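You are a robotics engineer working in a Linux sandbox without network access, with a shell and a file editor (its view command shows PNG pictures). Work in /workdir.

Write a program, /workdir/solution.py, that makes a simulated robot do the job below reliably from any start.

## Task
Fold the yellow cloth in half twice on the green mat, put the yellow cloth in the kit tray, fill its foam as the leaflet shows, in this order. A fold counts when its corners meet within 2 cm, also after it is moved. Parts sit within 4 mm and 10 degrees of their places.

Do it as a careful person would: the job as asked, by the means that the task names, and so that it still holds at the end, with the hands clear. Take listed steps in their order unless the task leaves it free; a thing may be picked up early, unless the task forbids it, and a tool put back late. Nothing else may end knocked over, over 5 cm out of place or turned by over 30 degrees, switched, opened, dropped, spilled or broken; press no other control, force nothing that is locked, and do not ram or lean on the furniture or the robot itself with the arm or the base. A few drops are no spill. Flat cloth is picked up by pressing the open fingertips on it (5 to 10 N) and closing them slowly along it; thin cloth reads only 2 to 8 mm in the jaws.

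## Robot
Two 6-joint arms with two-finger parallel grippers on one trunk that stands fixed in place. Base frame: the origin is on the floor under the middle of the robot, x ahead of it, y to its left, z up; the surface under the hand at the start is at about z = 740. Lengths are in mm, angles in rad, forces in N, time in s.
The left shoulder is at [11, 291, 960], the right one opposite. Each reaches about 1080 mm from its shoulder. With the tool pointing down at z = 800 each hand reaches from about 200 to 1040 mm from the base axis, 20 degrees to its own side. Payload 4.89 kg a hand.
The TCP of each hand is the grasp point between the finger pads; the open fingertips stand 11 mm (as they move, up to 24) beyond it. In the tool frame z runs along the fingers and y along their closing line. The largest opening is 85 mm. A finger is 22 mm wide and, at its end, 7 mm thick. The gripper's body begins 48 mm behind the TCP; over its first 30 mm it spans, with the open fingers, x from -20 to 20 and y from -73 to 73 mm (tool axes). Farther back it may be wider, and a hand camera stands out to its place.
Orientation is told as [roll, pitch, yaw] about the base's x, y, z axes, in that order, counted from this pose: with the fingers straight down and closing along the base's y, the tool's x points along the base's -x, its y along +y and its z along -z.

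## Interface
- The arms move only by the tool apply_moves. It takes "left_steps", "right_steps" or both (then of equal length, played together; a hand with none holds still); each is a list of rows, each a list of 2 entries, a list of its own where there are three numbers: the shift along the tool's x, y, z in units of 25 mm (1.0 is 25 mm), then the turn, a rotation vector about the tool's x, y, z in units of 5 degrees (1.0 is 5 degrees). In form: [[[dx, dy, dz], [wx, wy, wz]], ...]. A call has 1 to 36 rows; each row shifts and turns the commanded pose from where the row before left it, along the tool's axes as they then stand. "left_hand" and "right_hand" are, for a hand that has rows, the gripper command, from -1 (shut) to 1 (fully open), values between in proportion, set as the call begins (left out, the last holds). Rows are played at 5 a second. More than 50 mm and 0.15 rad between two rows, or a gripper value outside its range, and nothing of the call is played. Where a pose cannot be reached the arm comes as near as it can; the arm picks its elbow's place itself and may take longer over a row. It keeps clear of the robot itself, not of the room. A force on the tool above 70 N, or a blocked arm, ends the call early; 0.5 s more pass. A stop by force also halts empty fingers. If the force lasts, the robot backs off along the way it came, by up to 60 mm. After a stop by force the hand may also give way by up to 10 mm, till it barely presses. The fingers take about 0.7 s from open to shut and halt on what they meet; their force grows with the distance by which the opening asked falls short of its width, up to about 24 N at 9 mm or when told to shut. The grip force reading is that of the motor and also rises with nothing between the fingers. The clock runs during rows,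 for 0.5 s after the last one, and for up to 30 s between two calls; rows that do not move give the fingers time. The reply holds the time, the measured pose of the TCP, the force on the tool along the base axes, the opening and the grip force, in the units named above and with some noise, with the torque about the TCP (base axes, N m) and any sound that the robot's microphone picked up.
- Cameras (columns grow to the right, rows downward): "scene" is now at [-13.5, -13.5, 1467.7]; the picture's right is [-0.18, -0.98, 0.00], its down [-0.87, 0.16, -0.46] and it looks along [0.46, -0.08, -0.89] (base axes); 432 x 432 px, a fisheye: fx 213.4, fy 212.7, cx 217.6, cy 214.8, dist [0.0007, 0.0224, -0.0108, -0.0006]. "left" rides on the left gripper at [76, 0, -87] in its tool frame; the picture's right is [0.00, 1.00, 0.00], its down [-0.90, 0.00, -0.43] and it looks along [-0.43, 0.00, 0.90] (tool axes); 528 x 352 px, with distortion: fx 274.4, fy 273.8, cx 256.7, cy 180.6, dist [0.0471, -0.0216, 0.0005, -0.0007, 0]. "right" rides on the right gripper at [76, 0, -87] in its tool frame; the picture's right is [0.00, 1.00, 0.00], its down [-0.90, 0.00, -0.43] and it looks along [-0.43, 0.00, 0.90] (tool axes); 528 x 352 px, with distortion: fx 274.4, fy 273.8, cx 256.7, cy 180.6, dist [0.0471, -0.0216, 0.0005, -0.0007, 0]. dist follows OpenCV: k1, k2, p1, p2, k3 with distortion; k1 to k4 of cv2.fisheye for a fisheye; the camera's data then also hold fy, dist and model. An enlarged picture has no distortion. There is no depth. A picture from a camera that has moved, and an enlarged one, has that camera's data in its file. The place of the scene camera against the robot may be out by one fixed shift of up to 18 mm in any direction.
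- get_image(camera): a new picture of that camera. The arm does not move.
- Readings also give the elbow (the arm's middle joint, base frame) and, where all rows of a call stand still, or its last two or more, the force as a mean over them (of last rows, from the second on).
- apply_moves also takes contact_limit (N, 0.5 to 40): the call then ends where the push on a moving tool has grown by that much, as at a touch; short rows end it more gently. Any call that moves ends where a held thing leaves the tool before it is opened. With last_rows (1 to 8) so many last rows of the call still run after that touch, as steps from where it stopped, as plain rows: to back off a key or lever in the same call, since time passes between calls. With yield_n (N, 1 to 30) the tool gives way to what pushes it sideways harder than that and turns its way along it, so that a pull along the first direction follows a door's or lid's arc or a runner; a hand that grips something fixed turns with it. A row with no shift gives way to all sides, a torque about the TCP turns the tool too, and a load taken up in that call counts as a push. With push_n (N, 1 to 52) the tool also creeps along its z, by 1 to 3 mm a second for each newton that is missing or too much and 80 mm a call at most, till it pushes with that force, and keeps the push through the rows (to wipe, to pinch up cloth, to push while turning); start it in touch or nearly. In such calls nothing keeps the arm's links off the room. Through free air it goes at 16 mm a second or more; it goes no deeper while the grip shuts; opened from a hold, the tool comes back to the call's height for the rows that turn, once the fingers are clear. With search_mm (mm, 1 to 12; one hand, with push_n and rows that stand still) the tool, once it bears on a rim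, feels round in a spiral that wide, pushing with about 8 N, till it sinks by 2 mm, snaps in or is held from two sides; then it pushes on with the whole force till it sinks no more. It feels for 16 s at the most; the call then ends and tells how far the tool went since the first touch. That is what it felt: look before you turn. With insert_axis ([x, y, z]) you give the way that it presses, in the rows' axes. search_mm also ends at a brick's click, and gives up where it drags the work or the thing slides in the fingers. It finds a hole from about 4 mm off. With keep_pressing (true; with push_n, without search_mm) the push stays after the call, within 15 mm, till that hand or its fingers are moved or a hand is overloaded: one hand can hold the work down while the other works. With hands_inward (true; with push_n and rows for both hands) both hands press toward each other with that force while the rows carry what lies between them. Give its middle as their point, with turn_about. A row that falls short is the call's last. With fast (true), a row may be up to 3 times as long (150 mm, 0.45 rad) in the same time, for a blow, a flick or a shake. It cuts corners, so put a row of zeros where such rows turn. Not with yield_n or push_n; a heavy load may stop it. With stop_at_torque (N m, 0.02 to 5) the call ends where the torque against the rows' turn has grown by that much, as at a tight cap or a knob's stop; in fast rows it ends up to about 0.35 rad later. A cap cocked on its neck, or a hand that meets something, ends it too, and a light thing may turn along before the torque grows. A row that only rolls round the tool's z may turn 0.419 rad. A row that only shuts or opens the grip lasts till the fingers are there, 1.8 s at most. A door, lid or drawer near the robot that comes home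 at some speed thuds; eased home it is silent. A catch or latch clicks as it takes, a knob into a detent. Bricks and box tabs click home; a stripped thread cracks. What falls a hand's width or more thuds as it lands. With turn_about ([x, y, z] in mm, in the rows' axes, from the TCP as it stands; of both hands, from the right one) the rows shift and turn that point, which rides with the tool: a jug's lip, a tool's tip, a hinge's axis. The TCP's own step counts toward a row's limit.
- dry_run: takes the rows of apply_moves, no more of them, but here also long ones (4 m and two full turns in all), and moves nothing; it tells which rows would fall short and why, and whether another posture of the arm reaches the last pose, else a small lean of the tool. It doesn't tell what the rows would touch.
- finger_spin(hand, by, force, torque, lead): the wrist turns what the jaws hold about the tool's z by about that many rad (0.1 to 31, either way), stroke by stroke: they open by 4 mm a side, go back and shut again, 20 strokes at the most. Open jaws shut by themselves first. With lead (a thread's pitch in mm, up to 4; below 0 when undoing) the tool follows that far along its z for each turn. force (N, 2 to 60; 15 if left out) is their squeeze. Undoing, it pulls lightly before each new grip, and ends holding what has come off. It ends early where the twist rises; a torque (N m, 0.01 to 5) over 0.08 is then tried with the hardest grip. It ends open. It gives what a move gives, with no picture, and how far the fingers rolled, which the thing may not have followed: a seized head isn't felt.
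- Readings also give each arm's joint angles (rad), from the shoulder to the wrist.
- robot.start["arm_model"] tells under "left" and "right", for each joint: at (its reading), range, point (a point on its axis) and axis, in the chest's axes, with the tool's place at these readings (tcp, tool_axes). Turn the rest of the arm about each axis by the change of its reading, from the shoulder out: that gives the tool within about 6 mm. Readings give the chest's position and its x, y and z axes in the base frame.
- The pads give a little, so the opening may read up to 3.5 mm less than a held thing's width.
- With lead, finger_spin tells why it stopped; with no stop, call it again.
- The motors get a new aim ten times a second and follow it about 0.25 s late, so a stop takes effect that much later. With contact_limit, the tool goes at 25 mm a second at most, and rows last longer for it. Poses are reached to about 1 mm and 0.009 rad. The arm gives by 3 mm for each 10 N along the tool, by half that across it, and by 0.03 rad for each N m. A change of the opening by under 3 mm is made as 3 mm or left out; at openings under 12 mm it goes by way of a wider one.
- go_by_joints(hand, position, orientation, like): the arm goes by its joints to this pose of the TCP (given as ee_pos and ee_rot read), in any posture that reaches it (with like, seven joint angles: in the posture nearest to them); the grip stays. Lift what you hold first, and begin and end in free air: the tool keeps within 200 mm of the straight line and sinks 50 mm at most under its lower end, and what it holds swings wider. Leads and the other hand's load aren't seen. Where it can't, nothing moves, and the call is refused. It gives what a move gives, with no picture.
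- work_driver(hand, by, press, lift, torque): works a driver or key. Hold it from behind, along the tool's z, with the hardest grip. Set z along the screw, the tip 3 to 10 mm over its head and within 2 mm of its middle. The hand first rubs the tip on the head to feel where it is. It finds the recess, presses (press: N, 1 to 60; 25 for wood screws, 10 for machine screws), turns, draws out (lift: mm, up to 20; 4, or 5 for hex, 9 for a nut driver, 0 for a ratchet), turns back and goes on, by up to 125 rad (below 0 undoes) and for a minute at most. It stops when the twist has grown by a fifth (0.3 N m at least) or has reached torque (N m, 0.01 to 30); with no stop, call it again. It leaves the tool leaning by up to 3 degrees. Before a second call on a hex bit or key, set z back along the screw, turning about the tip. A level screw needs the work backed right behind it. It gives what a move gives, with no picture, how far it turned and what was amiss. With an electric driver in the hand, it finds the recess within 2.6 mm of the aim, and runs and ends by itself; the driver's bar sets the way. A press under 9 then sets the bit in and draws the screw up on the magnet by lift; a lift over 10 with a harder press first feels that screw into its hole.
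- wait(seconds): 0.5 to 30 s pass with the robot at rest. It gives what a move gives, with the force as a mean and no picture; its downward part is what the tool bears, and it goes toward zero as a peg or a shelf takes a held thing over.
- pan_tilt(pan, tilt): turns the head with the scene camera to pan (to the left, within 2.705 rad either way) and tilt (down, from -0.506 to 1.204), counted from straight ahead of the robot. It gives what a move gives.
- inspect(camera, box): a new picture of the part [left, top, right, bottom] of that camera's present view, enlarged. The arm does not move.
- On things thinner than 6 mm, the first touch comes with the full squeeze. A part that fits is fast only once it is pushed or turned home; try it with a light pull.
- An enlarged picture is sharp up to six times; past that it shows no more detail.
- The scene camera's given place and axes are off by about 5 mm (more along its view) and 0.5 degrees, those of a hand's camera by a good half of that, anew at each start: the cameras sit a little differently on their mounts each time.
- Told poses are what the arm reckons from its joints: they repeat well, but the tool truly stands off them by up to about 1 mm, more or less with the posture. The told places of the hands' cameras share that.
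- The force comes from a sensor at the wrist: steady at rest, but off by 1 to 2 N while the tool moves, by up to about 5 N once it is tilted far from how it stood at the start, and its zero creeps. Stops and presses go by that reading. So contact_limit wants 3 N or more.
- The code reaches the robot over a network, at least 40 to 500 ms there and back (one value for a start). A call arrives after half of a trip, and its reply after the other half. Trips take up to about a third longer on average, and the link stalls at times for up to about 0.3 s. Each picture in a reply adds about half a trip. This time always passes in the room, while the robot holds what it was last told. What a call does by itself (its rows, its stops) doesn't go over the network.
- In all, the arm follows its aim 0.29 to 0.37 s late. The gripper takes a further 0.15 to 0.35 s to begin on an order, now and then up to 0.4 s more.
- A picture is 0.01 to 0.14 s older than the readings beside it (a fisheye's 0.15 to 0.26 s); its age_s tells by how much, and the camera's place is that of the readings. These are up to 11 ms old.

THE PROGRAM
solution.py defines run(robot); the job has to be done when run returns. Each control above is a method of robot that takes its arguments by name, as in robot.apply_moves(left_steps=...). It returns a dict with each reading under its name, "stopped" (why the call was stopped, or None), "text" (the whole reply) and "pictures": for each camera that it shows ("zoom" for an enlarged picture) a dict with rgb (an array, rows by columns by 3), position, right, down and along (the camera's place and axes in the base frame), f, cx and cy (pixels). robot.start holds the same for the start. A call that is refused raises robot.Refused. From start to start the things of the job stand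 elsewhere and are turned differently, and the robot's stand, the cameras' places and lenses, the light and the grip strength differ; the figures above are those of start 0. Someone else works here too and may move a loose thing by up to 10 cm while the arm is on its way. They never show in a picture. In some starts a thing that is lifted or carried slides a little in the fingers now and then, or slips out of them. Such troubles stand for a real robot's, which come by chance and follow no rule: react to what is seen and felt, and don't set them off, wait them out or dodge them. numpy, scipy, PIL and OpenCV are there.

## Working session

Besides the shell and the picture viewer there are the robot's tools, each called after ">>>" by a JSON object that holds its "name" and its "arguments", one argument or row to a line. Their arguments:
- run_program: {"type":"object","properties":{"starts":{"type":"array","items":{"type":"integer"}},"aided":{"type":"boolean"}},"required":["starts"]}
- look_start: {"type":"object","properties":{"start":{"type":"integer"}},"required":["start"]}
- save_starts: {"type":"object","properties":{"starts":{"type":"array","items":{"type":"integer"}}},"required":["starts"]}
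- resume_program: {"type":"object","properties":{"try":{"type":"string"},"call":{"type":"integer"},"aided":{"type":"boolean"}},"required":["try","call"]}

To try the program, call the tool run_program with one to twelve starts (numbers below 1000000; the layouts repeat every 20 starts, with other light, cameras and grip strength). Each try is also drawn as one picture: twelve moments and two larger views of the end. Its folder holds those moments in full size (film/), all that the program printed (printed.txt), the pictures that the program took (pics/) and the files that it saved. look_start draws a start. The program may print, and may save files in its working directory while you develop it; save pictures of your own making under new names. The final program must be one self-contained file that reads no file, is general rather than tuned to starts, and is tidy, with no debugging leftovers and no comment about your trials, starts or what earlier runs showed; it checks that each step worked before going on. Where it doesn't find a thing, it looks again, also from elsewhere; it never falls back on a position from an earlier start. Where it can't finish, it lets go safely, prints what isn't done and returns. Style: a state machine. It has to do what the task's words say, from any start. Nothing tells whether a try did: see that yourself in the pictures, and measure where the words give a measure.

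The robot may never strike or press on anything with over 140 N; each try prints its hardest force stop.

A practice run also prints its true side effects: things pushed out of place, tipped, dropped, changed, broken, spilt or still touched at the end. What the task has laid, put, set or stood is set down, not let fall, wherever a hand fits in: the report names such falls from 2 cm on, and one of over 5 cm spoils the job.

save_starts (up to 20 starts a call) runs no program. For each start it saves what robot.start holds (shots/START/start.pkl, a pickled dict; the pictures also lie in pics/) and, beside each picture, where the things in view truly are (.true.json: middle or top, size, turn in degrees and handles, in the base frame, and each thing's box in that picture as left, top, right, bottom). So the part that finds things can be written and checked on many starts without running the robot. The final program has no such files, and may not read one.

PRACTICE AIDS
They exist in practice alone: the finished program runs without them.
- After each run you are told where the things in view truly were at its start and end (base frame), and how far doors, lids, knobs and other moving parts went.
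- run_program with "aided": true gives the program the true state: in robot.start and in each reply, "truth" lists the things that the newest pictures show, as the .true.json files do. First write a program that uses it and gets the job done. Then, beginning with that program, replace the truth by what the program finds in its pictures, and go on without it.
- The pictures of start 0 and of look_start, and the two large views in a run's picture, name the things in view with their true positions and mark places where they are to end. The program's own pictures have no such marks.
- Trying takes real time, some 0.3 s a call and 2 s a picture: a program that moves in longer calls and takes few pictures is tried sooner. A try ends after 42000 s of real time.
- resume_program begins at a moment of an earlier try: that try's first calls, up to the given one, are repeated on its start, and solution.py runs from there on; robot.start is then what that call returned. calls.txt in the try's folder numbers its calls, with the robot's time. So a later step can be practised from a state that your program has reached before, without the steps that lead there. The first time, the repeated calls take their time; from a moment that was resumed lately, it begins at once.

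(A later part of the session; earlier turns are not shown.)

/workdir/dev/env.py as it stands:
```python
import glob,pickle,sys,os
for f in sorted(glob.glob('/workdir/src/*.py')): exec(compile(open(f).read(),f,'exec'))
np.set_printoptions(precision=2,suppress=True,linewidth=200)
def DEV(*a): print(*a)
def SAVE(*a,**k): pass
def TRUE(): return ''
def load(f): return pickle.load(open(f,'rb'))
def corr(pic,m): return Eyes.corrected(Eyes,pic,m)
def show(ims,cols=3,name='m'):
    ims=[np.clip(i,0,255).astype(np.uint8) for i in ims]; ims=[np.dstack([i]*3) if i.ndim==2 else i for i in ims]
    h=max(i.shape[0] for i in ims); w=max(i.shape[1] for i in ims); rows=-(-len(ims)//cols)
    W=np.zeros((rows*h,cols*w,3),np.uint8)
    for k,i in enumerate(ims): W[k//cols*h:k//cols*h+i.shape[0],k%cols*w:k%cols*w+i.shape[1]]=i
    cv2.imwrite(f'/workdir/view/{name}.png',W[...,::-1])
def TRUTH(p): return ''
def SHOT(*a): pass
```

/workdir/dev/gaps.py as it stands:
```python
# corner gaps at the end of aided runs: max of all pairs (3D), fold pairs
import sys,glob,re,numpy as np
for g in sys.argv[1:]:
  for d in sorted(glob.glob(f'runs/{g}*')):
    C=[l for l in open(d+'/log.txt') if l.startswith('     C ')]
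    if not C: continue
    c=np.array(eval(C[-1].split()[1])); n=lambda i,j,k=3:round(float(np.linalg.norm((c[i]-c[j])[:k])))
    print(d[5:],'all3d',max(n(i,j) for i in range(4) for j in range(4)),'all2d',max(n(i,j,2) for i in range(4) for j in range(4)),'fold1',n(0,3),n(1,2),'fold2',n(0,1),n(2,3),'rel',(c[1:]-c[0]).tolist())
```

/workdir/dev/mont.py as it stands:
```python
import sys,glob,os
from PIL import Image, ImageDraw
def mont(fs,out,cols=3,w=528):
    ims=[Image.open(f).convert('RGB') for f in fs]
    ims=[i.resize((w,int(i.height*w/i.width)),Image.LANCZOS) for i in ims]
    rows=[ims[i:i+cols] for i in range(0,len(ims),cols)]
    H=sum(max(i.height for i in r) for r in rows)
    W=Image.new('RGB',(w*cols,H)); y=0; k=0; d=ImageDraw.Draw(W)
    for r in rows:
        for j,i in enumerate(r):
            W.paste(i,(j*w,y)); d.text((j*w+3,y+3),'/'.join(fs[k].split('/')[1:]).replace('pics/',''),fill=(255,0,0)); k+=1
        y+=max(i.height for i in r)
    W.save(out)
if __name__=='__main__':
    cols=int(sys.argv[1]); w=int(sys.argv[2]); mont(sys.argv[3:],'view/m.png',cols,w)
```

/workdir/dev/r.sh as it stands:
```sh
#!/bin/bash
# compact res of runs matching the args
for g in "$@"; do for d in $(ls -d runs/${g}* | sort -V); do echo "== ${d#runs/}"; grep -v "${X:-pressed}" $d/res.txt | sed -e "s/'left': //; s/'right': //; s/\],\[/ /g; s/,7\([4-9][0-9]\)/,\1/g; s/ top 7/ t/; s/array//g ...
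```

```bash
cd /workdir && python3 dev/gaps.py 158; cat dev/wrap.py; dev/r.sh 158_start44 | sed -n '/fold_once/,/STATE fill/p'; ls runs/158_start44/*gap*
```

```text
158_start40 all3d 12 all2d 12 fold1 10 10 fold2 6 3 rel [[-2, -5, -2], [4, -11, 4], [2, -10, 2]]
158_start41 all3d 12 all2d 11 fold1 4 11 fold2 10 2 rel [[-2, -9, 5], [-1, 2, 2], [-3, 2, 1]]
158_start44 all3d 24 all2d 24 fold1 5 24 fold2 20 2 rel [[-10, -16, 5], [-1, 6, 2], [-2, 5, 0]]
158_start45 all3d 12 all2d 11 fold1 5 12 fold2 5 5 rel [[2, -2, 4], [1, 9, 0], [-2, 5, 0]]
158_start48 all3d 27 all2d 13 fold1 27 8 fold2 15 10 rel [[-9, -3, 12], [-5, -2, 19], [-8, -10, 24]]
158_start50 all3d 13 all2d 13 fold1 8 13 fold2 11 8 rel [[1, -9, 7], [2, 4, 9], [-5, 2, 6]]
158_start51 all3d 20 all2d 20 fold1 2 18 fold2 20 2 rel [[3, -19, 6], [0, -1, 3], [1, 1, 2]]
158_start53 all3d 11 all2d 10 fold1 5 10 fold2 6 5 rel [[3, -4, 4], [1, 6, 5], [-2, 5, 1]]
158_start54 all3d 19 all2d 19 fold1 6 19 fold2 11 3 rel [[4, -10, 3], [-1, 8, 2], [-2, 6, 0]]
158_start55 all3d 9 all2d 9 fold1 6 7 fold2 4 3 rel [[0, -3, 3], [-3, 3, 2], [-4, 5, 0]]
158_start57 all3d 15 all2d 14 fold1 6 13 fold2 9 4 rel [[3, -8, 4], [0, 4, 2], [-3, 5, 0]]
158_start59 all3d 15 all2d 14 fold1 4 13 fold2 13 2 rel [[-5, -11, 6], [-1, 1, 2], [-2, 3, 1]]


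# ---- dev wrapper
import sys as _sys, os as _os, time as _time, pickle as _pickle, traceback as _tb
np.set_printoptions(precision=1,suppress=True,linewidth=200,legacy='1.25')
_LOG=None; _RES=None; SPY=None
def LOG(*a):
    print(*a,file=_LOG,flush=True)
def DEV(*a):
    a=[round(float(v),1) if isinstance(v,float) and abs(v)>1 else v for v in a]
    if SPY is None: return print(*a)
    print(SPY.n,*a,file=_RES,flush=True); LOG('##',*a)
def TRUE():
    C=SPY.corners()
    return f"{C.astype(int).tolist()} top {SPY.truth['yellow cloth']['top_z']:.0f} sp {max(norm(p-q) for p in C for q in C):.0f}".replace(', ',',') if len(C) else ''
class Spy:
    def __init__(s,r):
        s._r=r; s.start=dict(r.start); s.Refused=r.Refused; s.n=0; s.t0=_time.time(); s.truth={}; s._t(r.start); s.hist=[]; s.time=0
        if 'arm_model' not in s.start or 'left_ee_pos' not in s.start:
            s.start=dict(s.wait(seconds=0.5)); s.start['arm_model']=_pickle.load(open('/workdir/shots/0/start.pkl','rb'))['arm_model']
    def _t(s,r):
        for t in r.get('truth') or []: s.truth[t['name']+('_top' if 'top' in t else '')]=t
    def corners(s):
        return np.array(s.truth['yellow cloth']['own_corners']) if 'yellow cloth' in s.truth else np.zeros((0,3))
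    def __getattr__(s,name):
        def call(**kw):
            st=[f.name for f in _tb.extract_stack()[:-1] if f.name not in('play','follow','go','shift','rest','run','_run','<module>','call','_run_code','_run_module_as_main','main')][-3:]
            r=getattr(s._r,name)(**kw); s.n+=1; s._t(r); s.time=r.get('time',s.time)
            o={k:(len(v) if k.endswith('steps') else (round(v,2) if isinstance(v,float) else v)) for k,v in kw.items()}
            line=f"{s.n} t={s.time} r={_time.time()-s.t0:.0f} {'>'.join(st)} {name if name!='apply_moves' else ''} {str(o).replace(chr(39),'')}"
            for h in HANDS:
                if h+'_steps' in kw and h+'_ee_pos' in r:
                    line+=f"\n     {h[0]} {r[h+'_ee_pos']} {np.degrees(r[h+'_ee_rot'])} F{r[h+'_contact_force']} w{r[h+'_width']} g{r[h+'_grasp_force']}"
            if r.get('stopped'): line+='\n     STOP '+r['stopped'][:160]
            for l in r['text'].split('\n'):
                if 'sound' in l or 'heard' in l or 'reach' in l or 'search' in l or name=='dry_run': line+='\n     '+l
            if name=='apply_moves' and r.get('truth') and len(s.corners()): line+="\n     C "+TRUE()
            LOG(line)
            for p in r.get('pictures',{}).values():
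                _pickle.dump(dict(pic=p,truth=dict(s.truth),reading=s.hist[-1] if s.hist else None,where=st),open(f'p{s.n:03d}.pkl','wb'))
            if 'left_ee_pos' in r: s.hist=[{k:v for k,v in r.items() if k!='pictures'}]
            return r
        return call
def SAVE(plan,name,marks=()):
    if SPY is None: return
    o=np.clip(plan.rgb,0,255).astype(np.uint8).copy()
    for ms,col in((SPY.corners(),(255,0,0)),(marks,(0,0,255))):
        for q in ms: cv2.circle(o,tuple(int(round(v)) for v in ((np.array(q[:2])-plan.origin)/plan.step)[::-1]),5,col,2)
    cv2.imwrite(f'o{SPY.n:03d}_{name}.png',o[::-1,::-1,::-1])
SHOTS=[]
def SHOT(name):
    for h in SHOTS:
        r=SPY.inspect(camera=h,box=[137,160,377,310]); cv2.imwrite(f'o{SPY.n:03d}_{name}.png',r['pictures']['zoom']['rgb'][::-1,::-1,::-1])
_run=run
def run(robot):
    global _LOG,_RES,SPY
    _LOG=open('log.txt','w'); _RES=open('res.txt','w'); SPY=Spy(robot); LOG(_os.getcwd())
    try: _run(SPY)
    except StepFailed as e: DEV('FAILED',e)
def TRUTH(p):
    t=SPY.truth.get(p.name); return f"T{t['centre']} {t['yaw']} {t['tilt']}".replace('.0','') if t else ''
113 STATE fold_once 451,339,42 468,56,41 747,47,51 748,339,45 t51 sp 416
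126 take 0.0, 35.8, 2.1, 43.8 456,338,42 471,55,43 732,45,56 747,335,45 t66 sp 403
137 take 2.4, 43.7 469,344,45 471,55,43 734,47,54 738,339,45 t66 sp 398
141 hangs 2.4, 2.1 766,259,56 758,-21,61 775,-34,63 770,258,65 top 904 sp 293
142 laid 664,260,45 657,-31,55 661,-34,61 661,259,47 t68 sp 294
142 STATE fold_twice 664,260,45 657,-31,55 661,-34,61 661,259,47 t68 sp 294
153 met 3.6, 2.1 664,260,45 654,241,50 663,240,47 662,258,47 t68 sp 22
159 zipped 3.6, 2.1 664,260,45 653,241,50 662,240,47 662,258,47 t72 sp 23
163 hangs 3.6, 2.1 764,260,54 777,247,75 774,259,61 766,258,54 top 906 sp 28
164 laid 659,262,45 647,242,51 658,260,47 662,259,46 t76 sp 24
175 look 22812 159. 153. -1.9 660,262,45 654,235,50 660,259,47 662,259,46 t67 sp 28
179 gap seen 16.7 660,262,45 654,235,50 660,259,47 662,259,46 t67 sp 28
182 drawn 16.7 -0.9 -0.8 -0.2 660,262,45 656,240,50 660,260,47 662,259,46 t67 sp 23
186 look 23014 159. 153. -1.8 660,262,45 656,239,50 660,260,47 662,259,46 t66 sp 24
190 gap seen 13.6 660,262,45 656,239,50 660,260,47 662,259,46 t66 sp 24
190 STATE stow 660,262,45 656,239,50 660,260,47 662,259,46 t66 sp 24
193 tray 0.54 629.5 -190.4 770. 0.13052618091060839
196 look 23021 159. 154. -1.9 660,262,45 656,239,50 660,260,47 662,259,46 t66 sp 24
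211 shut 3.6, 2.7 660,261,45 656,239,50 660,260,47 662,258,46 t76 sp 23
213 behind 0.0 1.0 3.6, 2.7
215 hangs 3.3, 2.7 766,-131,93 776,-140,817 774,-122,805 766,-124,802 top 942 sp 28
221 tray 0.54 629.4 -190.5 770. 0.00845389892927803
224 look 23084 155. 155. -3.6 647,-136,45 637,-152,50 646,-130,47 645,-131,45 t61 sp 24
228 gap seen 16.6 647,-136,45 637,-152,50 646,-130,47 645,-131,45 t61 sp 24
231 drawn 16.6 0.1 -0.9 -0.8 647,-136,45 637,-152,50 646,-130,47 645,-131,45 t61 sp 24
235 look 23092 155. 156. -3.7 647,-136,45 637,-152,50 646,-130,47 645,-131,45 t61 sp 24
239 gap seen 16.5 647,-136,45 637,-152,50 646,-130,47 645,-131,45 t61 sp 24
239 STATE fill 647,-136,45 637,-152,50 646,-130,47 645,-131,45 t61 sp 24
runs/158_start44/o179_gap.png
runs/158_start44/o190_gap.png
runs/158_start44/o228_gap.png
runs/158_start44/o239_gap.png
runs/158_start44/o377_gap.png
runs/158_start44/o388_gap.png
```

```bash
cd /workdir && ls runs/158_start51/*gap* runs/158_start54/*gap* runs/158_start48/*gap*; python3 dev/mont.py 4 420 runs/158_start44/o179_gap.png runs/158_start44/o190_gap.png runs/158_start44/o228_gap.png runs/158_start44/o377_gap.png $(ls runs/158_start51/*gap* | head -4) $(ls runs/158_start54/*gap* | head -4); dev/r.sh 158_start51 158_start54 | sed -n '/fold_once/,/STATE fill/p'
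```

```text
runs/158_start48/o405_gap.png
runs/158_start48/o416_gap.png
runs/158_start48/o456_gap.png
runs/158_start48/o467_gap.png
runs/158_start48/o604_gap.png
runs/158_start48/o615_gap.png
runs/158_start51/o170_gap.png
runs/158_start51/o181_gap.png
runs/158_start51/o219_gap.png
runs/158_start51/o230_gap.png
runs/158_start51/o368_gap.png
runs/158_start51/o379_gap.png
runs/158_start54/o214_gap.png
runs/158_start54/o253_gap.png
runs/158_start54/o264_gap.png
runs/158_start54/o401_gap.png
runs/158_start54/o412_gap.png
113 STATE fold_once 501,339,44 519,55,41 800,52,48 799,343,45 t51 sp 414
126 take 2.5, 19.6, 2.0, 19.1 520,345,45 524,58,45 789,56,47 788,344,45 t61 sp 395
130 hangs 2.5, 2.0 820,258,56 809,-20,61 819,-25,60 823,258,63 top 903 sp 283
131 laid 714,259,45 707,-27,54 709,-29,59 713,258,47 t67 sp 288
131 STATE fold_twice 714,259,45 707,-27,54 709,-29,59 713,258,47 t67 sp 288
142 met 4.0, 2.0 714,259,45 709,231,49 711,212,48 712,258,47 t71 sp 47
150 zipped 4.0, 2.5 713,260,45 708,231,49 710,212,48 711,258,47 t72 sp 48
154 hangs 4.0, 2.5 820,259,55 834,246,70 829,246,60 822,258,56 top 905 sp 24
155 laid 709,262,45 707,248,50 709,249,48 709,260,47 t74 sp 15
166 look 22944 158. 153. -1.6 708,262,45 709,247,50 710,249,47 707,261,47 t67 sp 16
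170 gap seen 17.2 708,262,45 709,247,50 710,249,47 707,261,47 t67 sp 16
173 drawn 17.2 -0.1 -0.5 -0.2 708,262,45 711,247,50 711,250,47 707,261,47 t67 sp 16
177 look 23032 159. 153. -1.8 708,262,45 711,246,50 711,250,47 707,261,47 t67 sp 17
181 gap seen 17.5 708,262,45 711,246,50 711,250,47 707,261,47 t67 sp 17
181 STATE stow 708,262,45 711,246,50 711,250,47 707,261,47 t67 sp 17
184 tray 0.54 680. -190.3 770. 0.14661426890324408
187 look 23026 158. 154. -1.4 708,262,45 711,246,50 711,250,47 707,261,47 t67 sp 17
202 shut 4.0, 2.8 708,262,45 710,248,50 710,251,47 707,261,47 t66 sp 15
204 behind 0.0 1.0 3.5, 2.8
206 hangs 3.5, 2.8 811,-130,93 823,-137,808 818,-130,802 812,-127,98 top 940 sp 20
212 tray 0.54 679.9 -190.2 770. 0.11285502563987469
215 look 22735 157. 153. 0.6740369200706482 692,-121,45 696,-141,51 691,-123,48 693,-120,47 t64 sp 22
219 gap seen 17.6 692,-121,45 696,-141,51 691,-123,48 693,-120,47 t64 sp 22
222 drawn 17.6 -0.1 -0.8 -0.2 692,-121,45 695,-141,51 692,-122,48 693,-120,47 t64 sp 21
226 look 22825 157. 153. 0.8550974130630493 692,-121,45 695,-141,51 691,-122,48 693,-120,47 t64 sp 21
230 gap seen 17.2 692,-121,45 695,-141,51 691,-122,48 693,-120,47 t64 sp 21
230 STATE fill 692,-121,45 695,-141,51 691,-122,48 693,-120,47 t64 sp 21
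158 STATE fold_once 457,154,43 476,-132,45 768,-122,47 750,170,45 t53 sp 416
168 take 2.4, 31.0, 2.0, 30.9 474,158,45 487,-131,45 750,-126,47 739,169,45 t60 sp 396
172 hangs 2.4, 2.0 768,201,58 772,-80,61 771,-88,64 770,200,64 top 903 sp 289
173 laid 662,200,45 661,-88,52 659,-94,56 662,199,47 t67 sp 294
173 STATE fold_twice 662,200,45 661,-88,52 659,-94,56 662,199,47 t67 sp 294
186 met 4.8, 2.0 661,200,45 661,182,48 661,171,49 661,199,47 t70 sp 29
194 zipped 3.6, 2.0 661,200,45 661,182,48 660,172,49 661,199,47 t71 sp 28
198 hangs 3.2, 2.0 766,201,55 775,198,69 772,200,61 767,200,54 top 905 sp 17
199 laid 656,202,45 658,195,50 655,202,47 661,201,46 t70 sp 9
210 look 22388 154. 152. -0.5672683715820312 656,202,45 663,189,46 656,203,46 660,200,46 t68 sp 16
214 gap seen 10.2 656,202,45 663,189,46 656,203,46 660,200,46 t68 sp 16
214 STATE stow 656,202,45 663,189,46 656,203,46 660,200,46 t68 sp 16
217 tray 0.54 630.4 -289.6 770. 0.1670700366167014
220 look 22355 155. 152. -0.5305023193359375 656,202,45 663,189,46 656,203,46 660,200,46 t68 sp 16
236 shut 3.6, 2.0 656,202,45 664,188,46 656,203,46 660,200,46 t66 sp 17
238 behind 0.0 1.0 3.6, 2.0
240 hangs 3.6, 2.0 759,-224,95 776,-228,807 769,-213,807 759,-216,804 top 940 sp 21
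246 tray 0.54 630.5 -289.7 770. 0.06317550744076139
249 look 23248 154. 155. 0.0 646,-229,45 649,-238,48 645,-221,47 643,-222,45 t59 sp 17
253 gap seen 15.7 646,-229,45 649,-238,48 645,-221,47 643,-222,45 t59 sp 17
256 drawn 15.7 -0.5 -0.8 -0.6 646,-227,45 650,-237,51 644,-220,46 644,-221,45 t59 sp 19
260 look 23197 154. 155. 0.0 646,-227,45 650,-237,48 645,-219,47 644,-221,45 t59 sp 19
264 gap seen 15.8 646,-227,45 650,-237,48 645,-219,47 644,-221,45 t59 sp 19
264 STATE fill 646,-227,45 650,-237,48 645,-219,47 644,-221,45 t59 sp 19
```

View /workdir/view/m.png

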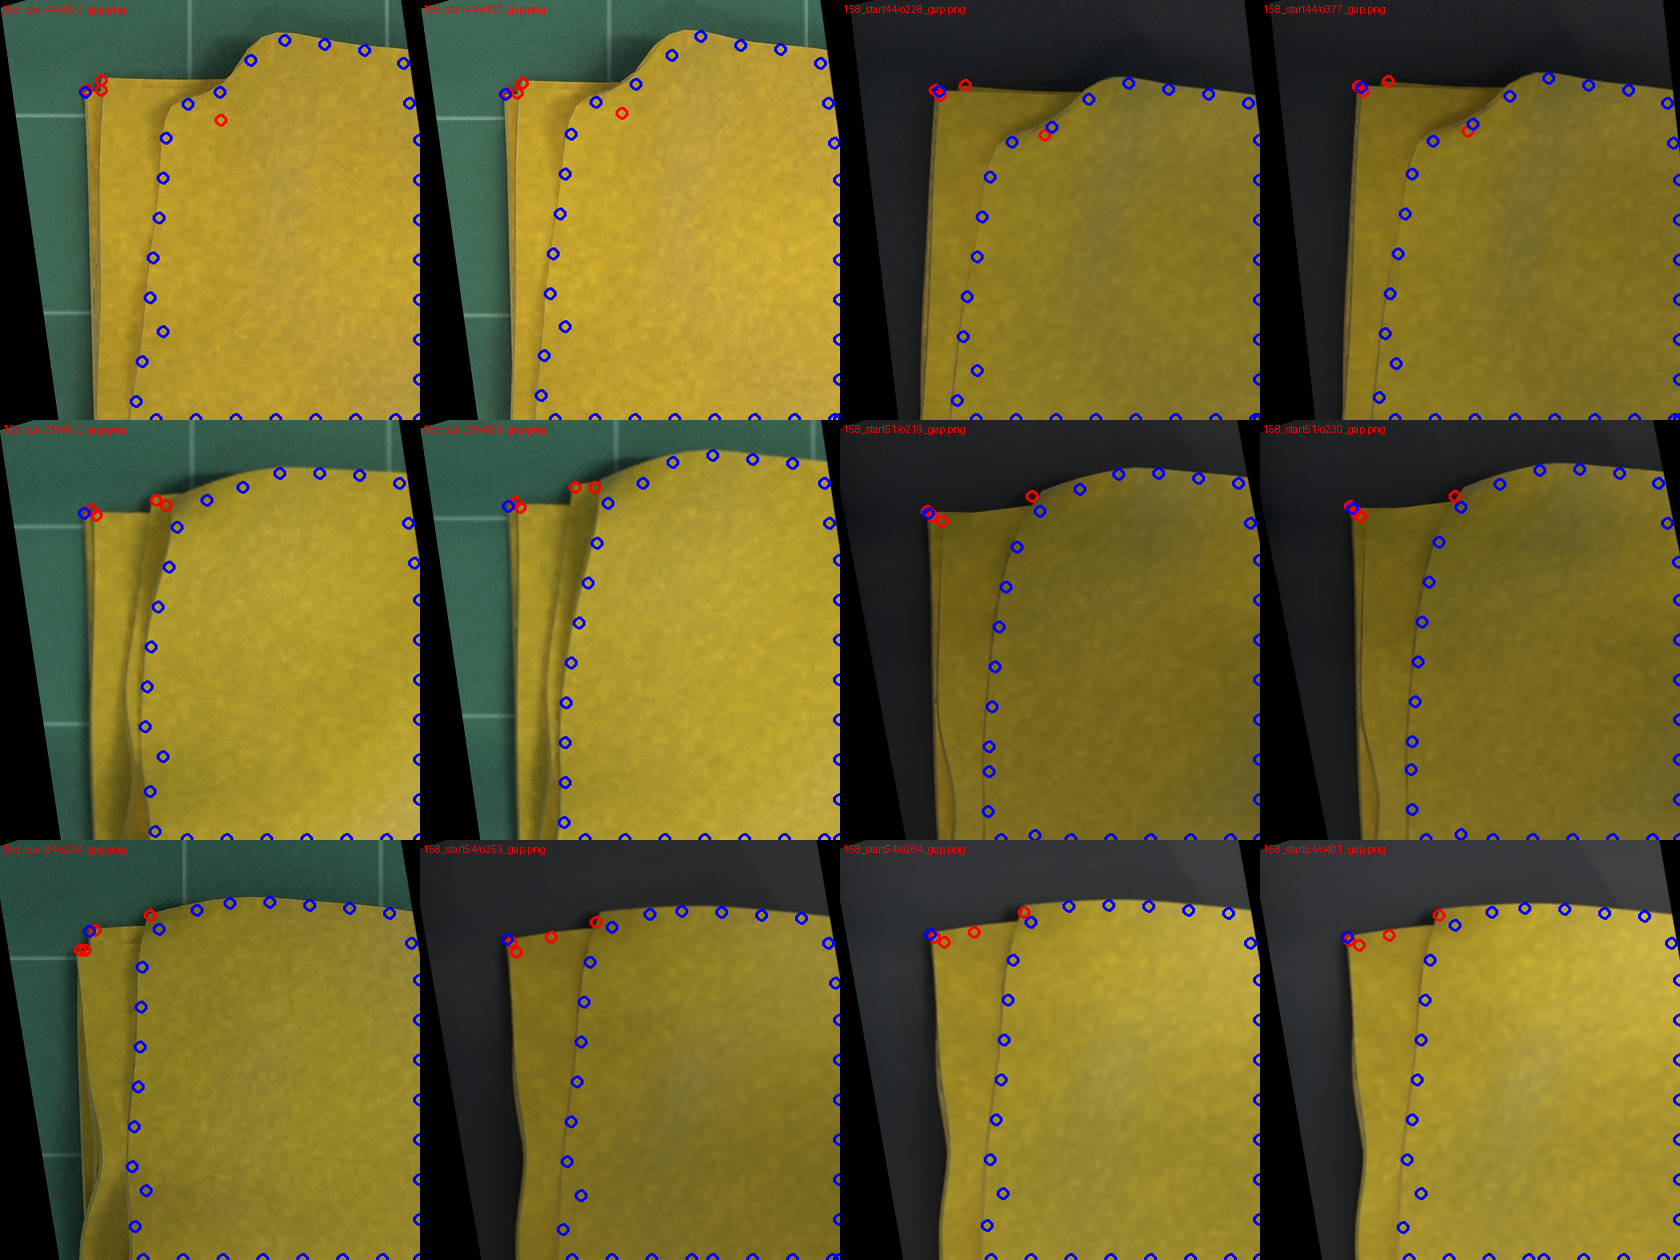

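```bash
cd /workdir && cat > dev/lagtab.py <<'E'
# y/x of idx1, idx2, idx3 relative to idx0 through the cloth steps
import sys,glob,re,numpy as np
for g in sys.argv[1:]:
  for d in sorted(glob.glob(f'runs/{g}*')):
    out=[];st=''
    for l in open(d+'/res.txt'):
        m=re.search(r'(\[\[[-\d,\[\]]+\]\]) top (\d+)',l); w=l.split()
        if w[1]=='STATE':
            st=w[2]
            if st=='fold_once': out=[]
        if not m or st not in('fold_twice','stow','fold_once','even_out','square_up',''): continue
        c=np.array(eval(m.group(1))); r=c[1:]-c[0]
        tag={'met':'M','laid':'L','drawn':'d'}.get(w[1]) or ('g'+w[3][:4] if w[1]=='gap' else 'S' if w[1]=='hangs' and st=='stow' else None)
        if tag: out.append(f"{tag}({r[0,0]},{r[0,1]}|{r[1,1]})" if st!='fold_once' else f"1st({r[0,1]},{r[1,1]-r[2,1]})")
    print(d[5:].replace('start',''),' '.join(o for o in out if o[0]!='d' or len(sys.argv)>9))
E
python3 dev/lagtab.py 153 158
```

```text
153_1 1st(290,297) M(-1,5|10) L(3,5|8) g14.4(2,4|7) g14.6(2,4|7) S(-21,2|-3) g16.7(-2,5|2) g13.4(-2,5|2)
153_12 1st(-291,-290) M(-1,-7|3) L(-3,-3|5) g13.9(2,-6|4) S(24,8|14) g14.7(1,0|11) g14.4(1,0|11)
153_16 1st(-292,-292) M(-6,-10|-33) L(-3,-9|1) g12.6(-1,-11|1) S(17,1|7) g14.4(0,-8|5) g13.4(0,-8|5)
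153_17 1st(287,295) M(-4,11|12) L(1,1|2) g12.2(0,1|2) S(-12,-6|-9) g11.1(-2,-1|-4)
153_18 1st(-288,-289) M(-10,-16|2) L(-6,-14|3) g14.1(-7,-14|2) g12.6(-6,-12|3) S(15,-3|15) g17.5(-6,-9|9) g16.6(-5,-9|8)
153_19 1st(280,292) M(-8,-2|8) L(0,-10|-1) g13.7(0,-10|-1) S(-27,-13|-11) g12.0(-8,-8|-5)
153_2 1st(-292,-284) M(0,-14|-11) L(0,-11|-6) g15.5(4,-13|-6) g11.3(4,-9|-6) S(13,-1|3) g5.4(1,-8|-1)
153_3 1st(-289,-289) M(-5,-22|-21) L(-1,-15|-1) g17.4(1,-16|-1) g18.2(1,-16|-1) g15.7(2,-15|-1) S(16,-2|10) g16.0(-2,-12|4) g16.1(-2,-12|4)
153_6 1st(-285,-288) M(-3,-14|-17) L(-5,-11|1) g23.7(-2,-13|1) g13.5(1,-12|1) S(16,2|13) g17.9(0,-8|6) g16.3(-1,-8|7)
153_7 1st(-290,-285) M(-17,-65|-51) L(-5,-17|-13) g29.1(0,-18|-15) g11.5(9,-8|-3) S(8,-4|-1) g9.3(5,-7|-1)
153_8 1st(-3,-9) M(3,-3|-24) L(0,-4|-6) g9.6(1,-3|-7) S(-4,-16|-7) g17.8(2,-13|-13) g17.0(2,-13|-12)
153_9 1st(-292,-295) M(3,-14|-44) L(2,-11|-17) g15.1(3,-10|-17) g11.3(6,-8|-19) S(18,0|4) g18.7(5,-7|4) g16.7(5,-6|2)
158_40 1st(-4,-7) M(4,-4|-16) L(-1,-2|-8) g7.3(-1,-3|-9) S(0,-12|-9) g10.9(-2,-5|-11)
158_41 1st(-288,-292) M(-4,-16|-22) L(-6,-12|-2) g17.4(-3,-16|-3) g16.9(-2,-16|-2) S(16,-1|8) g15.8(-1,-12|2) g10.9(-2,-9|2)
158_44 1st(-291,-293) M(-10,-19|-20) L(-12,-20|-2) g16.7(-6,-27|-3) g13.6(-4,-23|-2) S(10,-9|9) g16.6(-10,-16|6) g16.5(-10,-16|6)
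158_45 1st(-290,-288) M(-2,-14|-25) L(-3,-9|-7) g15.3(6,-14|-4) g9.7(8,-7|2) S(11,4|10) g11.9(2,-2|10)
158_48 1st(-14,-2) M(-12,-11|-43) L(-9,-9|-4) g16.9(-8,-9|-4) g16.7(-8,-9|-4) S(12,-3|6) g15.6(-9,-3|-2) g15.1(-9,-3|-2)
158_50 1st(-285,-282) M(-4,-28|-43) L(-4,-4|-7) g15.3(2,-11|-8) g11.3(4,-11|-6) S(18,2|10) g13.0(1,-10|3)
158_51 1st(-286,-287) M(-5,-28|-47) L(-2,-14|-13) g17.2(1,-15|-13) g17.5(3,-16|-12) S(12,-7|0) g17.6(4,-20|-2) g17.2(3,-20|-1)
158_53 1st(-291,-282) M(0,-12|-55) L(-1,-5|-8) g9.3(3,-10|-7) S(17,6|9) g1.4(3,-4|6)
158_54 1st(-288,-293) M(0,-18|-29) L(2,-7|0) g10.2(7,-13|1) S(17,-4|11) g15.7(3,-9|8) g15.8(4,-10|8)
158_55 1st(-291,-292) M(-2,-9|-14) L(-2,-1|1) g6.3(-2,-2|0) S(15,5|7) g9.1(-1,-4|3)
158_57 1st(-288,-294) M(-3,-35|-57) L(-5,-6|-8) g12.7(-2,-8|-10) S(24,4|2) g11.7(3,-8|4)
158_59 1st(-288,-289) M(-9,-14|-23) L(-9,-10|-1) g17.6(-7,-11|-1) g16.1(-5,-11|0) S(11,-4|7) g2.7(-5,-11|1)
```

```bash
cd /workdir && ls runs | tail -80 | tr '\n' ' '; echo; grep -n -B12 -A6 "STOP" runs/137*/log.txt | cut -c1-200 | head -70
```

```text
134_start2 134_start3 134_start4 134_start5 134_start6 134_start7 134_start8 134_start9 135_start3 136_start7 137_start9 138_start4 139_start9 140_start3 141_start7 142_start7 143_start7 144_start3 145_start3 146_start3 147_start3 148_start7 149_start3 150_start7 151_start3 152_start0 152_start10 152_start11 152_start13 152_start14 152_start15 152_start4 152_start5 153_start1 153_start12 153_start16 153_start17 153_start18 153_start19 153_start2 153_start3 153_start6 153_start7 153_start8 153_start9 154_start19 155_start1 155_start2 155_start3 155_start4 155_start5 155_start6 155_start7 155_start8 156_start1 156_start3 156_start5 156_start6 156_start7 156_start8 157_start0 157_start1 157_start10 157_start3 157_start5 157_start6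 157_start7 157_start8 158_start40 158_start41 158_start44 158_start45 158_start48 158_start50 158_start51 158_start53 158_start54 158_start55 158_start57 158_start59 
33-     C [[642,-129,745],[642,-137,752],[638,-123,746],[636,-121,745]] top 761 sp 18
34-13 t=318.6 r=14 <genexpr>>bear>nudge  {left_steps: 3, left_hand: -1.0}
35-     l [609.0, -181.7, 770.4] [  0.2   0.1 -90. ] F[-0.5, 0.2, 0.5] w0.0 g17.2
36-     C [[642,-129,745],[642,-137,752],[638,-123,746],[636,-121,745]] top 761 sp 18
37-14 t=320.2 r=15 <genexpr>>bear>nudge  {left_steps: 3, left_hand: -1.0}
38-     l [609.1, -181.7, 769.3] [  0.2   0.1 -90. ] F[-0.5, 0.1, 0.5] w0.0 g16.9
39-     C [[642,-129,745],[642,-137,752],[638,-123,746],[636,-121,745]] top 761 sp 18
40-15 t=321.7 r=17 <genexpr>>bear>nudge  {left_steps: 3, left_hand: -1.0}
41-     l [608.9, -181.7, 768.4] [  0.2   0.1 -90. ] F[-0.4, -0.1, 0.8] w0.0 g17.6
42-     C [[642,-129,745],[642,-137,752],[638,-123,746],[636,-121,745]] top 761 sp 18
43-16 t=323.1 r=22 <genexpr>>bear>nudge  {left_steps: 3, left_hand: -1.0}
44-     l [609.8, -182.5, 770.6] [  0.5  -0.1 -90.3] F[0.0, 0.6, 0.9] w6.0 g25.6
45:     STOP stopped in row 3 (left hand): the force on the tool passed its limit at 210 N (the readings are from after the stop); the commanded pose is now the measured one
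46-     C [[648,-131,745],[656,-146,746],[643,-125,747],[643,-122,745]] top 763 sp 27
47-## FAILED stopped in row 3 (left hand): the force on the tool passed its limit at 210 N (the readings are from after the stop); the commanded pose is now the measured one
```

```bash
cd /workdir && for d in runs/153* runs/158*; do echo -n "${d#runs/} "; awk '/STATE fold_once/{f=1} f&&/laid/{l=$0; f=0} END{print l}' $d/res.txt | tr -d '[]' | cut -c1-90; done; cat dev/t_gap2.py; cat dev/x.py
```

```text
153_start1 323   laid 715,-35,747,712,255,747,715,260,745,714,-37,746 top 767 sp 297
153_start12 110   laid 663,260,745,665,-31,749,664,-34,753,662,256,747 top 766 sp 294
153_start16 111   laid 716,261,745,711,-31,750,711,-37,754,714,255,747 top 767 sp 298
153_start17 212   laid 663,-48,747,655,239,746,662,247,745,664,-48,745 top 766 sp 295
153_start18 129   laid 714,249,745,707,-39,754,709,-42,757,710,247,747 top 766 sp 291
153_start19 324   laid 714,-32,749,704,248,746,715,258,745,716,-34,745 top 766 sp 292
153_start2 120   laid 713,260,745,711,-32,747,708,-31,748,712,253,747 top 767 sp 292
153_start3 132   laid 714,259,745,709,-30,754,706,-35,757,710,254,747 top 768 sp 294
153_start6 128   laid 764,199,747,752,-86,754,761,-96,758,763,192,748 top 767 sp 295
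153_start7 127   laid 764,251,745,759,-39,755,764,-38,758,761,247,747 top 767 sp 290
153_start8 487   laid 710,249,754,712,246,753,712,-45,745,698,-36,746 top 767 sp 294
153_start9 106   laid 664,261,745,663,-31,751,663,-37,755,664,258,747 top 766 sp 298
158_start40 401   laid 758,258,754,761,254,752,762,-39,745,760,-32,747 top 767 sp 297
158_start41 131   laid 715,258,746,709,-30,752,710,-36,754,713,256,748 top 768 sp 294
158_start44 142   laid 664,260,745,657,-31,755,661,-34,761,661,259,747 top 768 sp 294
158_start45 105   laid 664,261,745,661,-29,754,661,-32,759,661,256,747 top 767 sp 293
158_start48 366   laid 714,249,750,703,235,760,712,-48,746,714,-46,745 top 768 sp 297
158_start50 111   laid 716,249,745,703,-36,754,714,-44,758,707,238,757 top 767 sp 293
158_start51 131   laid 714,259,745,707,-27,754,709,-29,759,713,258,747 top 767 sp 288
158_start53 100   laid 715,258,745,709,-33,752,712,-26,749,712,256,748 top 772 sp 291
158_start54 173   laid 662,200,745,661,-88,752,659,-94,756,662,199,747 top 767 sp 294
158_start55 185   laid 713,198,745,714,-93,751,712,-93,752,709,199,746 top 767 sp 292
158_start57 112   laid 664,251,745,652,-37,753,663,-44,755,661,250,747 top 766 sp 295
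158_start59 116   laid 713,261,747,707,-27,753,711,-33,759,713,256,748 top 766 sp 294
exec(open('/workdir/dev/env.py').read()); import glob
ims=[]
for f in sorted(glob.glob('runs/152_*/o*gap.png')):
    d=load(f.replace('/o','/p').replace('_gap.png','.pkl')); C=np.array(d['truth']['yellow cloth']['own_corners'])
    if C[0,1]>0 or len(ims)>=24: continue
    p=Plan(d['pic'],C[0,:2]-23,42,MAT+3,0.2); cloth=yellow(p.rgb)&p.seen
    g=np.log(p.rgb[...,:2].sum(2)+20); g1=cv2.GaussianBlur(g,(0,0),2); s=np.hypot(*slopes(g1)); 
    g2=cv2.GaussianBlur(g,(0,0),sigmaX=1.5,sigmaY=6); s2=np.hypot(*slopes(g2))
    ims+=[cv2.resize(i[::-1,::-1],(250,250)) for i in (s/np.median(s[cloth])*36,s2/np.median(s2[cloth])*36)]
show(ims,6)
MATS=[[775.0, 180.0], [725.0, 180.0], [725.0, 180.0], [725.0, 180.0], [675.0, 180.0], [675.0, 180.0], [775.0, 80.0], [775.0, 130.0], [725.0, 130.0], [675.0, 180.0], [725.0, 130.0], [725.0, 180.0], [675.0, 180.0], [725.0, 180.0], [675.0, 80.0], [725.0, 80.0], [725.0, 180.0], [675.0, 130.0], [725.0, 130.0], [725.0, 180.0]]
def RUN(): return int(_os.path.basename(_os.getcwd())[:3])
def zs(robot,h,name,box=[157,170,357,290]):
    r=robot.inspect(camera=h,box=box); cv2.imwrite(f'o{SPY.n:03d}_{name}.png',r['pictures']['zoom']['rgb'][::-1,::-1,::-1])
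def snap(robot,p,name,half=35):
    q=project(robot.get_image(camera='scene')['pictures']['scene'],p)
    r=robot.inspect(camera='scene',box=[int(q[0]-half),int(q[1]-half*.7),int(q[0]+half),int(q[1]+half*.7)])
    cv2.imwrite(f'o{SPY.n:03d}_{name}.png',r['pictures']['zoom']['rgb'][...,::-1])
def setup(robot,src=None):
    import glob
    a=Arms(robot); a.reading=robot.wait(seconds=0.5); e=Eyes(robot,a); s=int(_os.getcwd().split('start')[-1])
    f=sorted(glob.glob(f'/workdir/runs/*_start{s}/mount.pkl'))
    if f: e.mount=_pickle.load(open(f[-1],'rb'))
    robot.get_image(camera='scene'); bay=vec(*MATS[s%20])-[95,370]
    c=Cloth(a,e,Frame(bay+[95,370],0)); c.place=vec(*SPY.truth.get('yellow cloth',{'centre':c.place})['centre'][:2])
    return a,e,c,Frame(bay,0),s
```

```bash
cd /workdir && python3 dev/gaps.py 153; dev/r.sh 158_start44 158_start51 153_start2 | awk '/^==/{f=1} /STATE fold_once/{f=0} f' | grep -v "calib\|tray\|STATE"; python3 dev/mont.py 5 340 $(ls runs/158_start44/o*look.png | head -5) $(ls runs/158_start51/o*look.png | head -5) $(ls runs/153_start2/o*look.png | head -5)
```

```text
153_start1 all3d 12 all2d 8 fold1 3 4 fold2 10 10 rel [[-2, 5, -9], [1, 2, -9], [2, -2, 0]]
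153_start12 all3d 13 all2d 11 fold1 6 13 fold2 8 5 rel [[2, 0, 8], [0, 11, 2], [-1, 6, 0]]
153_start16 all3d 13 all2d 13 fold1 5 13 fold2 8 2 rel [[0, -7, 4], [-2, 6, 2], [-2, 4, 1]]
153_start17 all3d 11 all2d 9 fold1 9 4 fold2 6 8 rel [[-2, -1, -6], [1, -4, -6], [5, -7, 0]]
153_start18 all3d 18 all2d 18 fold1 4 18 fold2 11 5 rel [[-5, -9, 5], [-3, 9, 2], [-2, 4, 0]]
153_start19 all3d 20 all2d 13 fold1 10 12 fold2 16 16 rel [[-8, -8, -11], [4, -5, -12], [5, -8, 4]]
153_start2 all3d 11 all2d 11 fold1 4 9 fold2 9 5 rel [[1, -8, 4], [-5, -1, 3], [-3, 2, 0]]
153_start3 all3d 16 all2d 16 fold1 5 16 fold2 13 2 rel [[-2, -12, 5], [-2, 4, 2], [-4, 3, 1]]
153_start6 all3d 15 all2d 15 fold1 2 15 fold2 11 6 rel [[-1, -8, 7], [1, 7, 4], [-1, 2, 1]]
153_start7 all3d 12 all2d 9 fold1 2 8 fold2 12 3 rel [[5, -8, 7], [3, -1, 3], [1, -2, 1]]
153_start8 all3d 16 all2d 14 fold1 13 11 fold2 14 5 rel [[1, -14, -2], [-2, -13, 9], [-4, -8, 10]]
153_start9 all3d 16 all2d 12 fold1 4 13 fold2 13 2 rel [[5, -6, 10], [-1, 3, 2], [-2, 4, 0]]
== 158_start44
33 mat 674.9 179. 0.0
45 look 26401 241. 163. 34.5 699,258,45 664,195,45 850,216,45 798,338,45 t97 sp 196
58 take 8.7, 38.4 692,245,51 664,193,45 850,216,45 798,338,45 t98 sp 197
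64 look 27516 229. 174. 6.3 557,203,45 544,144,45 737,160,45 714,280,45 t97 sp 218
78 take 2.7, 8.1, 2.1, 43.7 552,204,45 544,144,45 741,147,50 692,275,45 t92 sp 198
80 gap 226 1.0 2.7, 2.1 511,227,801 483,-25,806 528,-31,986 509,230,1003 top 1047 sp 323
86 look 68729 257. 291. 0.0 588,227,45 596,-44,45 793,-54,55 800,230,45 t69 sp 348
96 dragged 5. , -1.8, 6. , 6.1, -1.2, 7.5 457,226,46 476,-49,45 748,-50,54 754,231,45 t71 sp 401
100 look 81137 303. 286. 1.6 455,227,42 472,-47,43 745,-51,55 750,231,45 t69 sp 402
109 dragged -0.6, -6.4, 7.7 451,338,42 468,56,41 747,46,51 748,339,45 t51 sp 416
113 look 86788 296. 302. 0.5003871321678162 451,339,42 468,56,41 747,47,51 748,339,45 t51 sp 416
113 diagonals 819.5 6, 3, 10, 1
== 158_start51
33 mat 724.7 179.7 0.0
45 look 27685 221. 168. 7.7 697,321,45 642,253,45 825,234,45 802,373,45 t98 sp 200
61 take 10.0, 18.7 664,318,45 642,253,45 825,234,45 802,373,45 t98 sp 200
67 look 30249 253. 155. 14.1 501,263,41 498,181,41 692,191,45 683,304,45 top 800 sp 222
80 take 2.5, 20.1, 2.5, 19.8 489,260,41 497,177,41 687,181,46 662,299,50 t99 sp 213
82 gap 231 1.0 2.5, 2.5 556,224,98 560,-40,98 581,-4,999 564,229,1005 top 1046 sp 339
88 look 68622 259. 290. 0.9353581070899963 639,227,45 654,-54,45 857,-13,57 850,227,45 t68 sp 343
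96 dragged 4.8, -0.2, 6.6, 3.4, 0.2, 6.8 507,225,43 532,-51,45 806,-1,45 804,232,45 t63 sp 393
100 look 80977 299. 291. 2.2 505,225,44 530,-51,45 805,0,45 803,231,45 t64 sp 392
109 dragged 1. , -5. , 5.7 501,339,44 519,55,41 800,52,48 799,343,45 t51 sp 414
113 look 86968 296. 304. 1.5 501,339,44 519,55,41 800,52,48 799,343,45 t51 sp 414
113 diagonals 814.6 5, 4, 7, 1
== 153_start2
33 mat 724.2 180. 0.0
45 look 33348 235. 177. -27.4 770,223,49 709,186,45 861,69,45 906,220,46 t89 sp 200
58 take 0.0, 19.4, 2.9, 24.1 770,223,49 709,186,45 851,61,45 907,218,47 t88 sp 201
75 take 3.6, 23.6 770,223,49 709,186,45 856,62,47 907,219,45 t88 sp 201
77 gap 184 1.0 3.6, 2.9 573,199,801 522,-35,862 550,28,989 555,224,1008 top 1054 sp 299
83 look 62830 262. 288. 7.9 639,211,45 721,-69,41 833,24,45 863,222,45 t72 sp 324
91 dragged 7.7, 0.5, 9. , 4.9, 0.5, 6.2 511,193,52 591,-87,41 831,21,45 803,233,45 t81 sp 384
95 look 79549 306. 287. 12.8 506,191,45 584,-84,41 831,21,45 801,233,45 t80 sp 384
102 dragged 1.5, -5.9, 7. 487,285,41 557,2,45 829,64,45 777,338,45 t55 sp 407
106 look 85759 296. 304. 11.6 487,286,41 557,2,45 829,64,45 776,339,45 t54 sp 408
106 diagonals 805.2 3, 4, 3, 7
```

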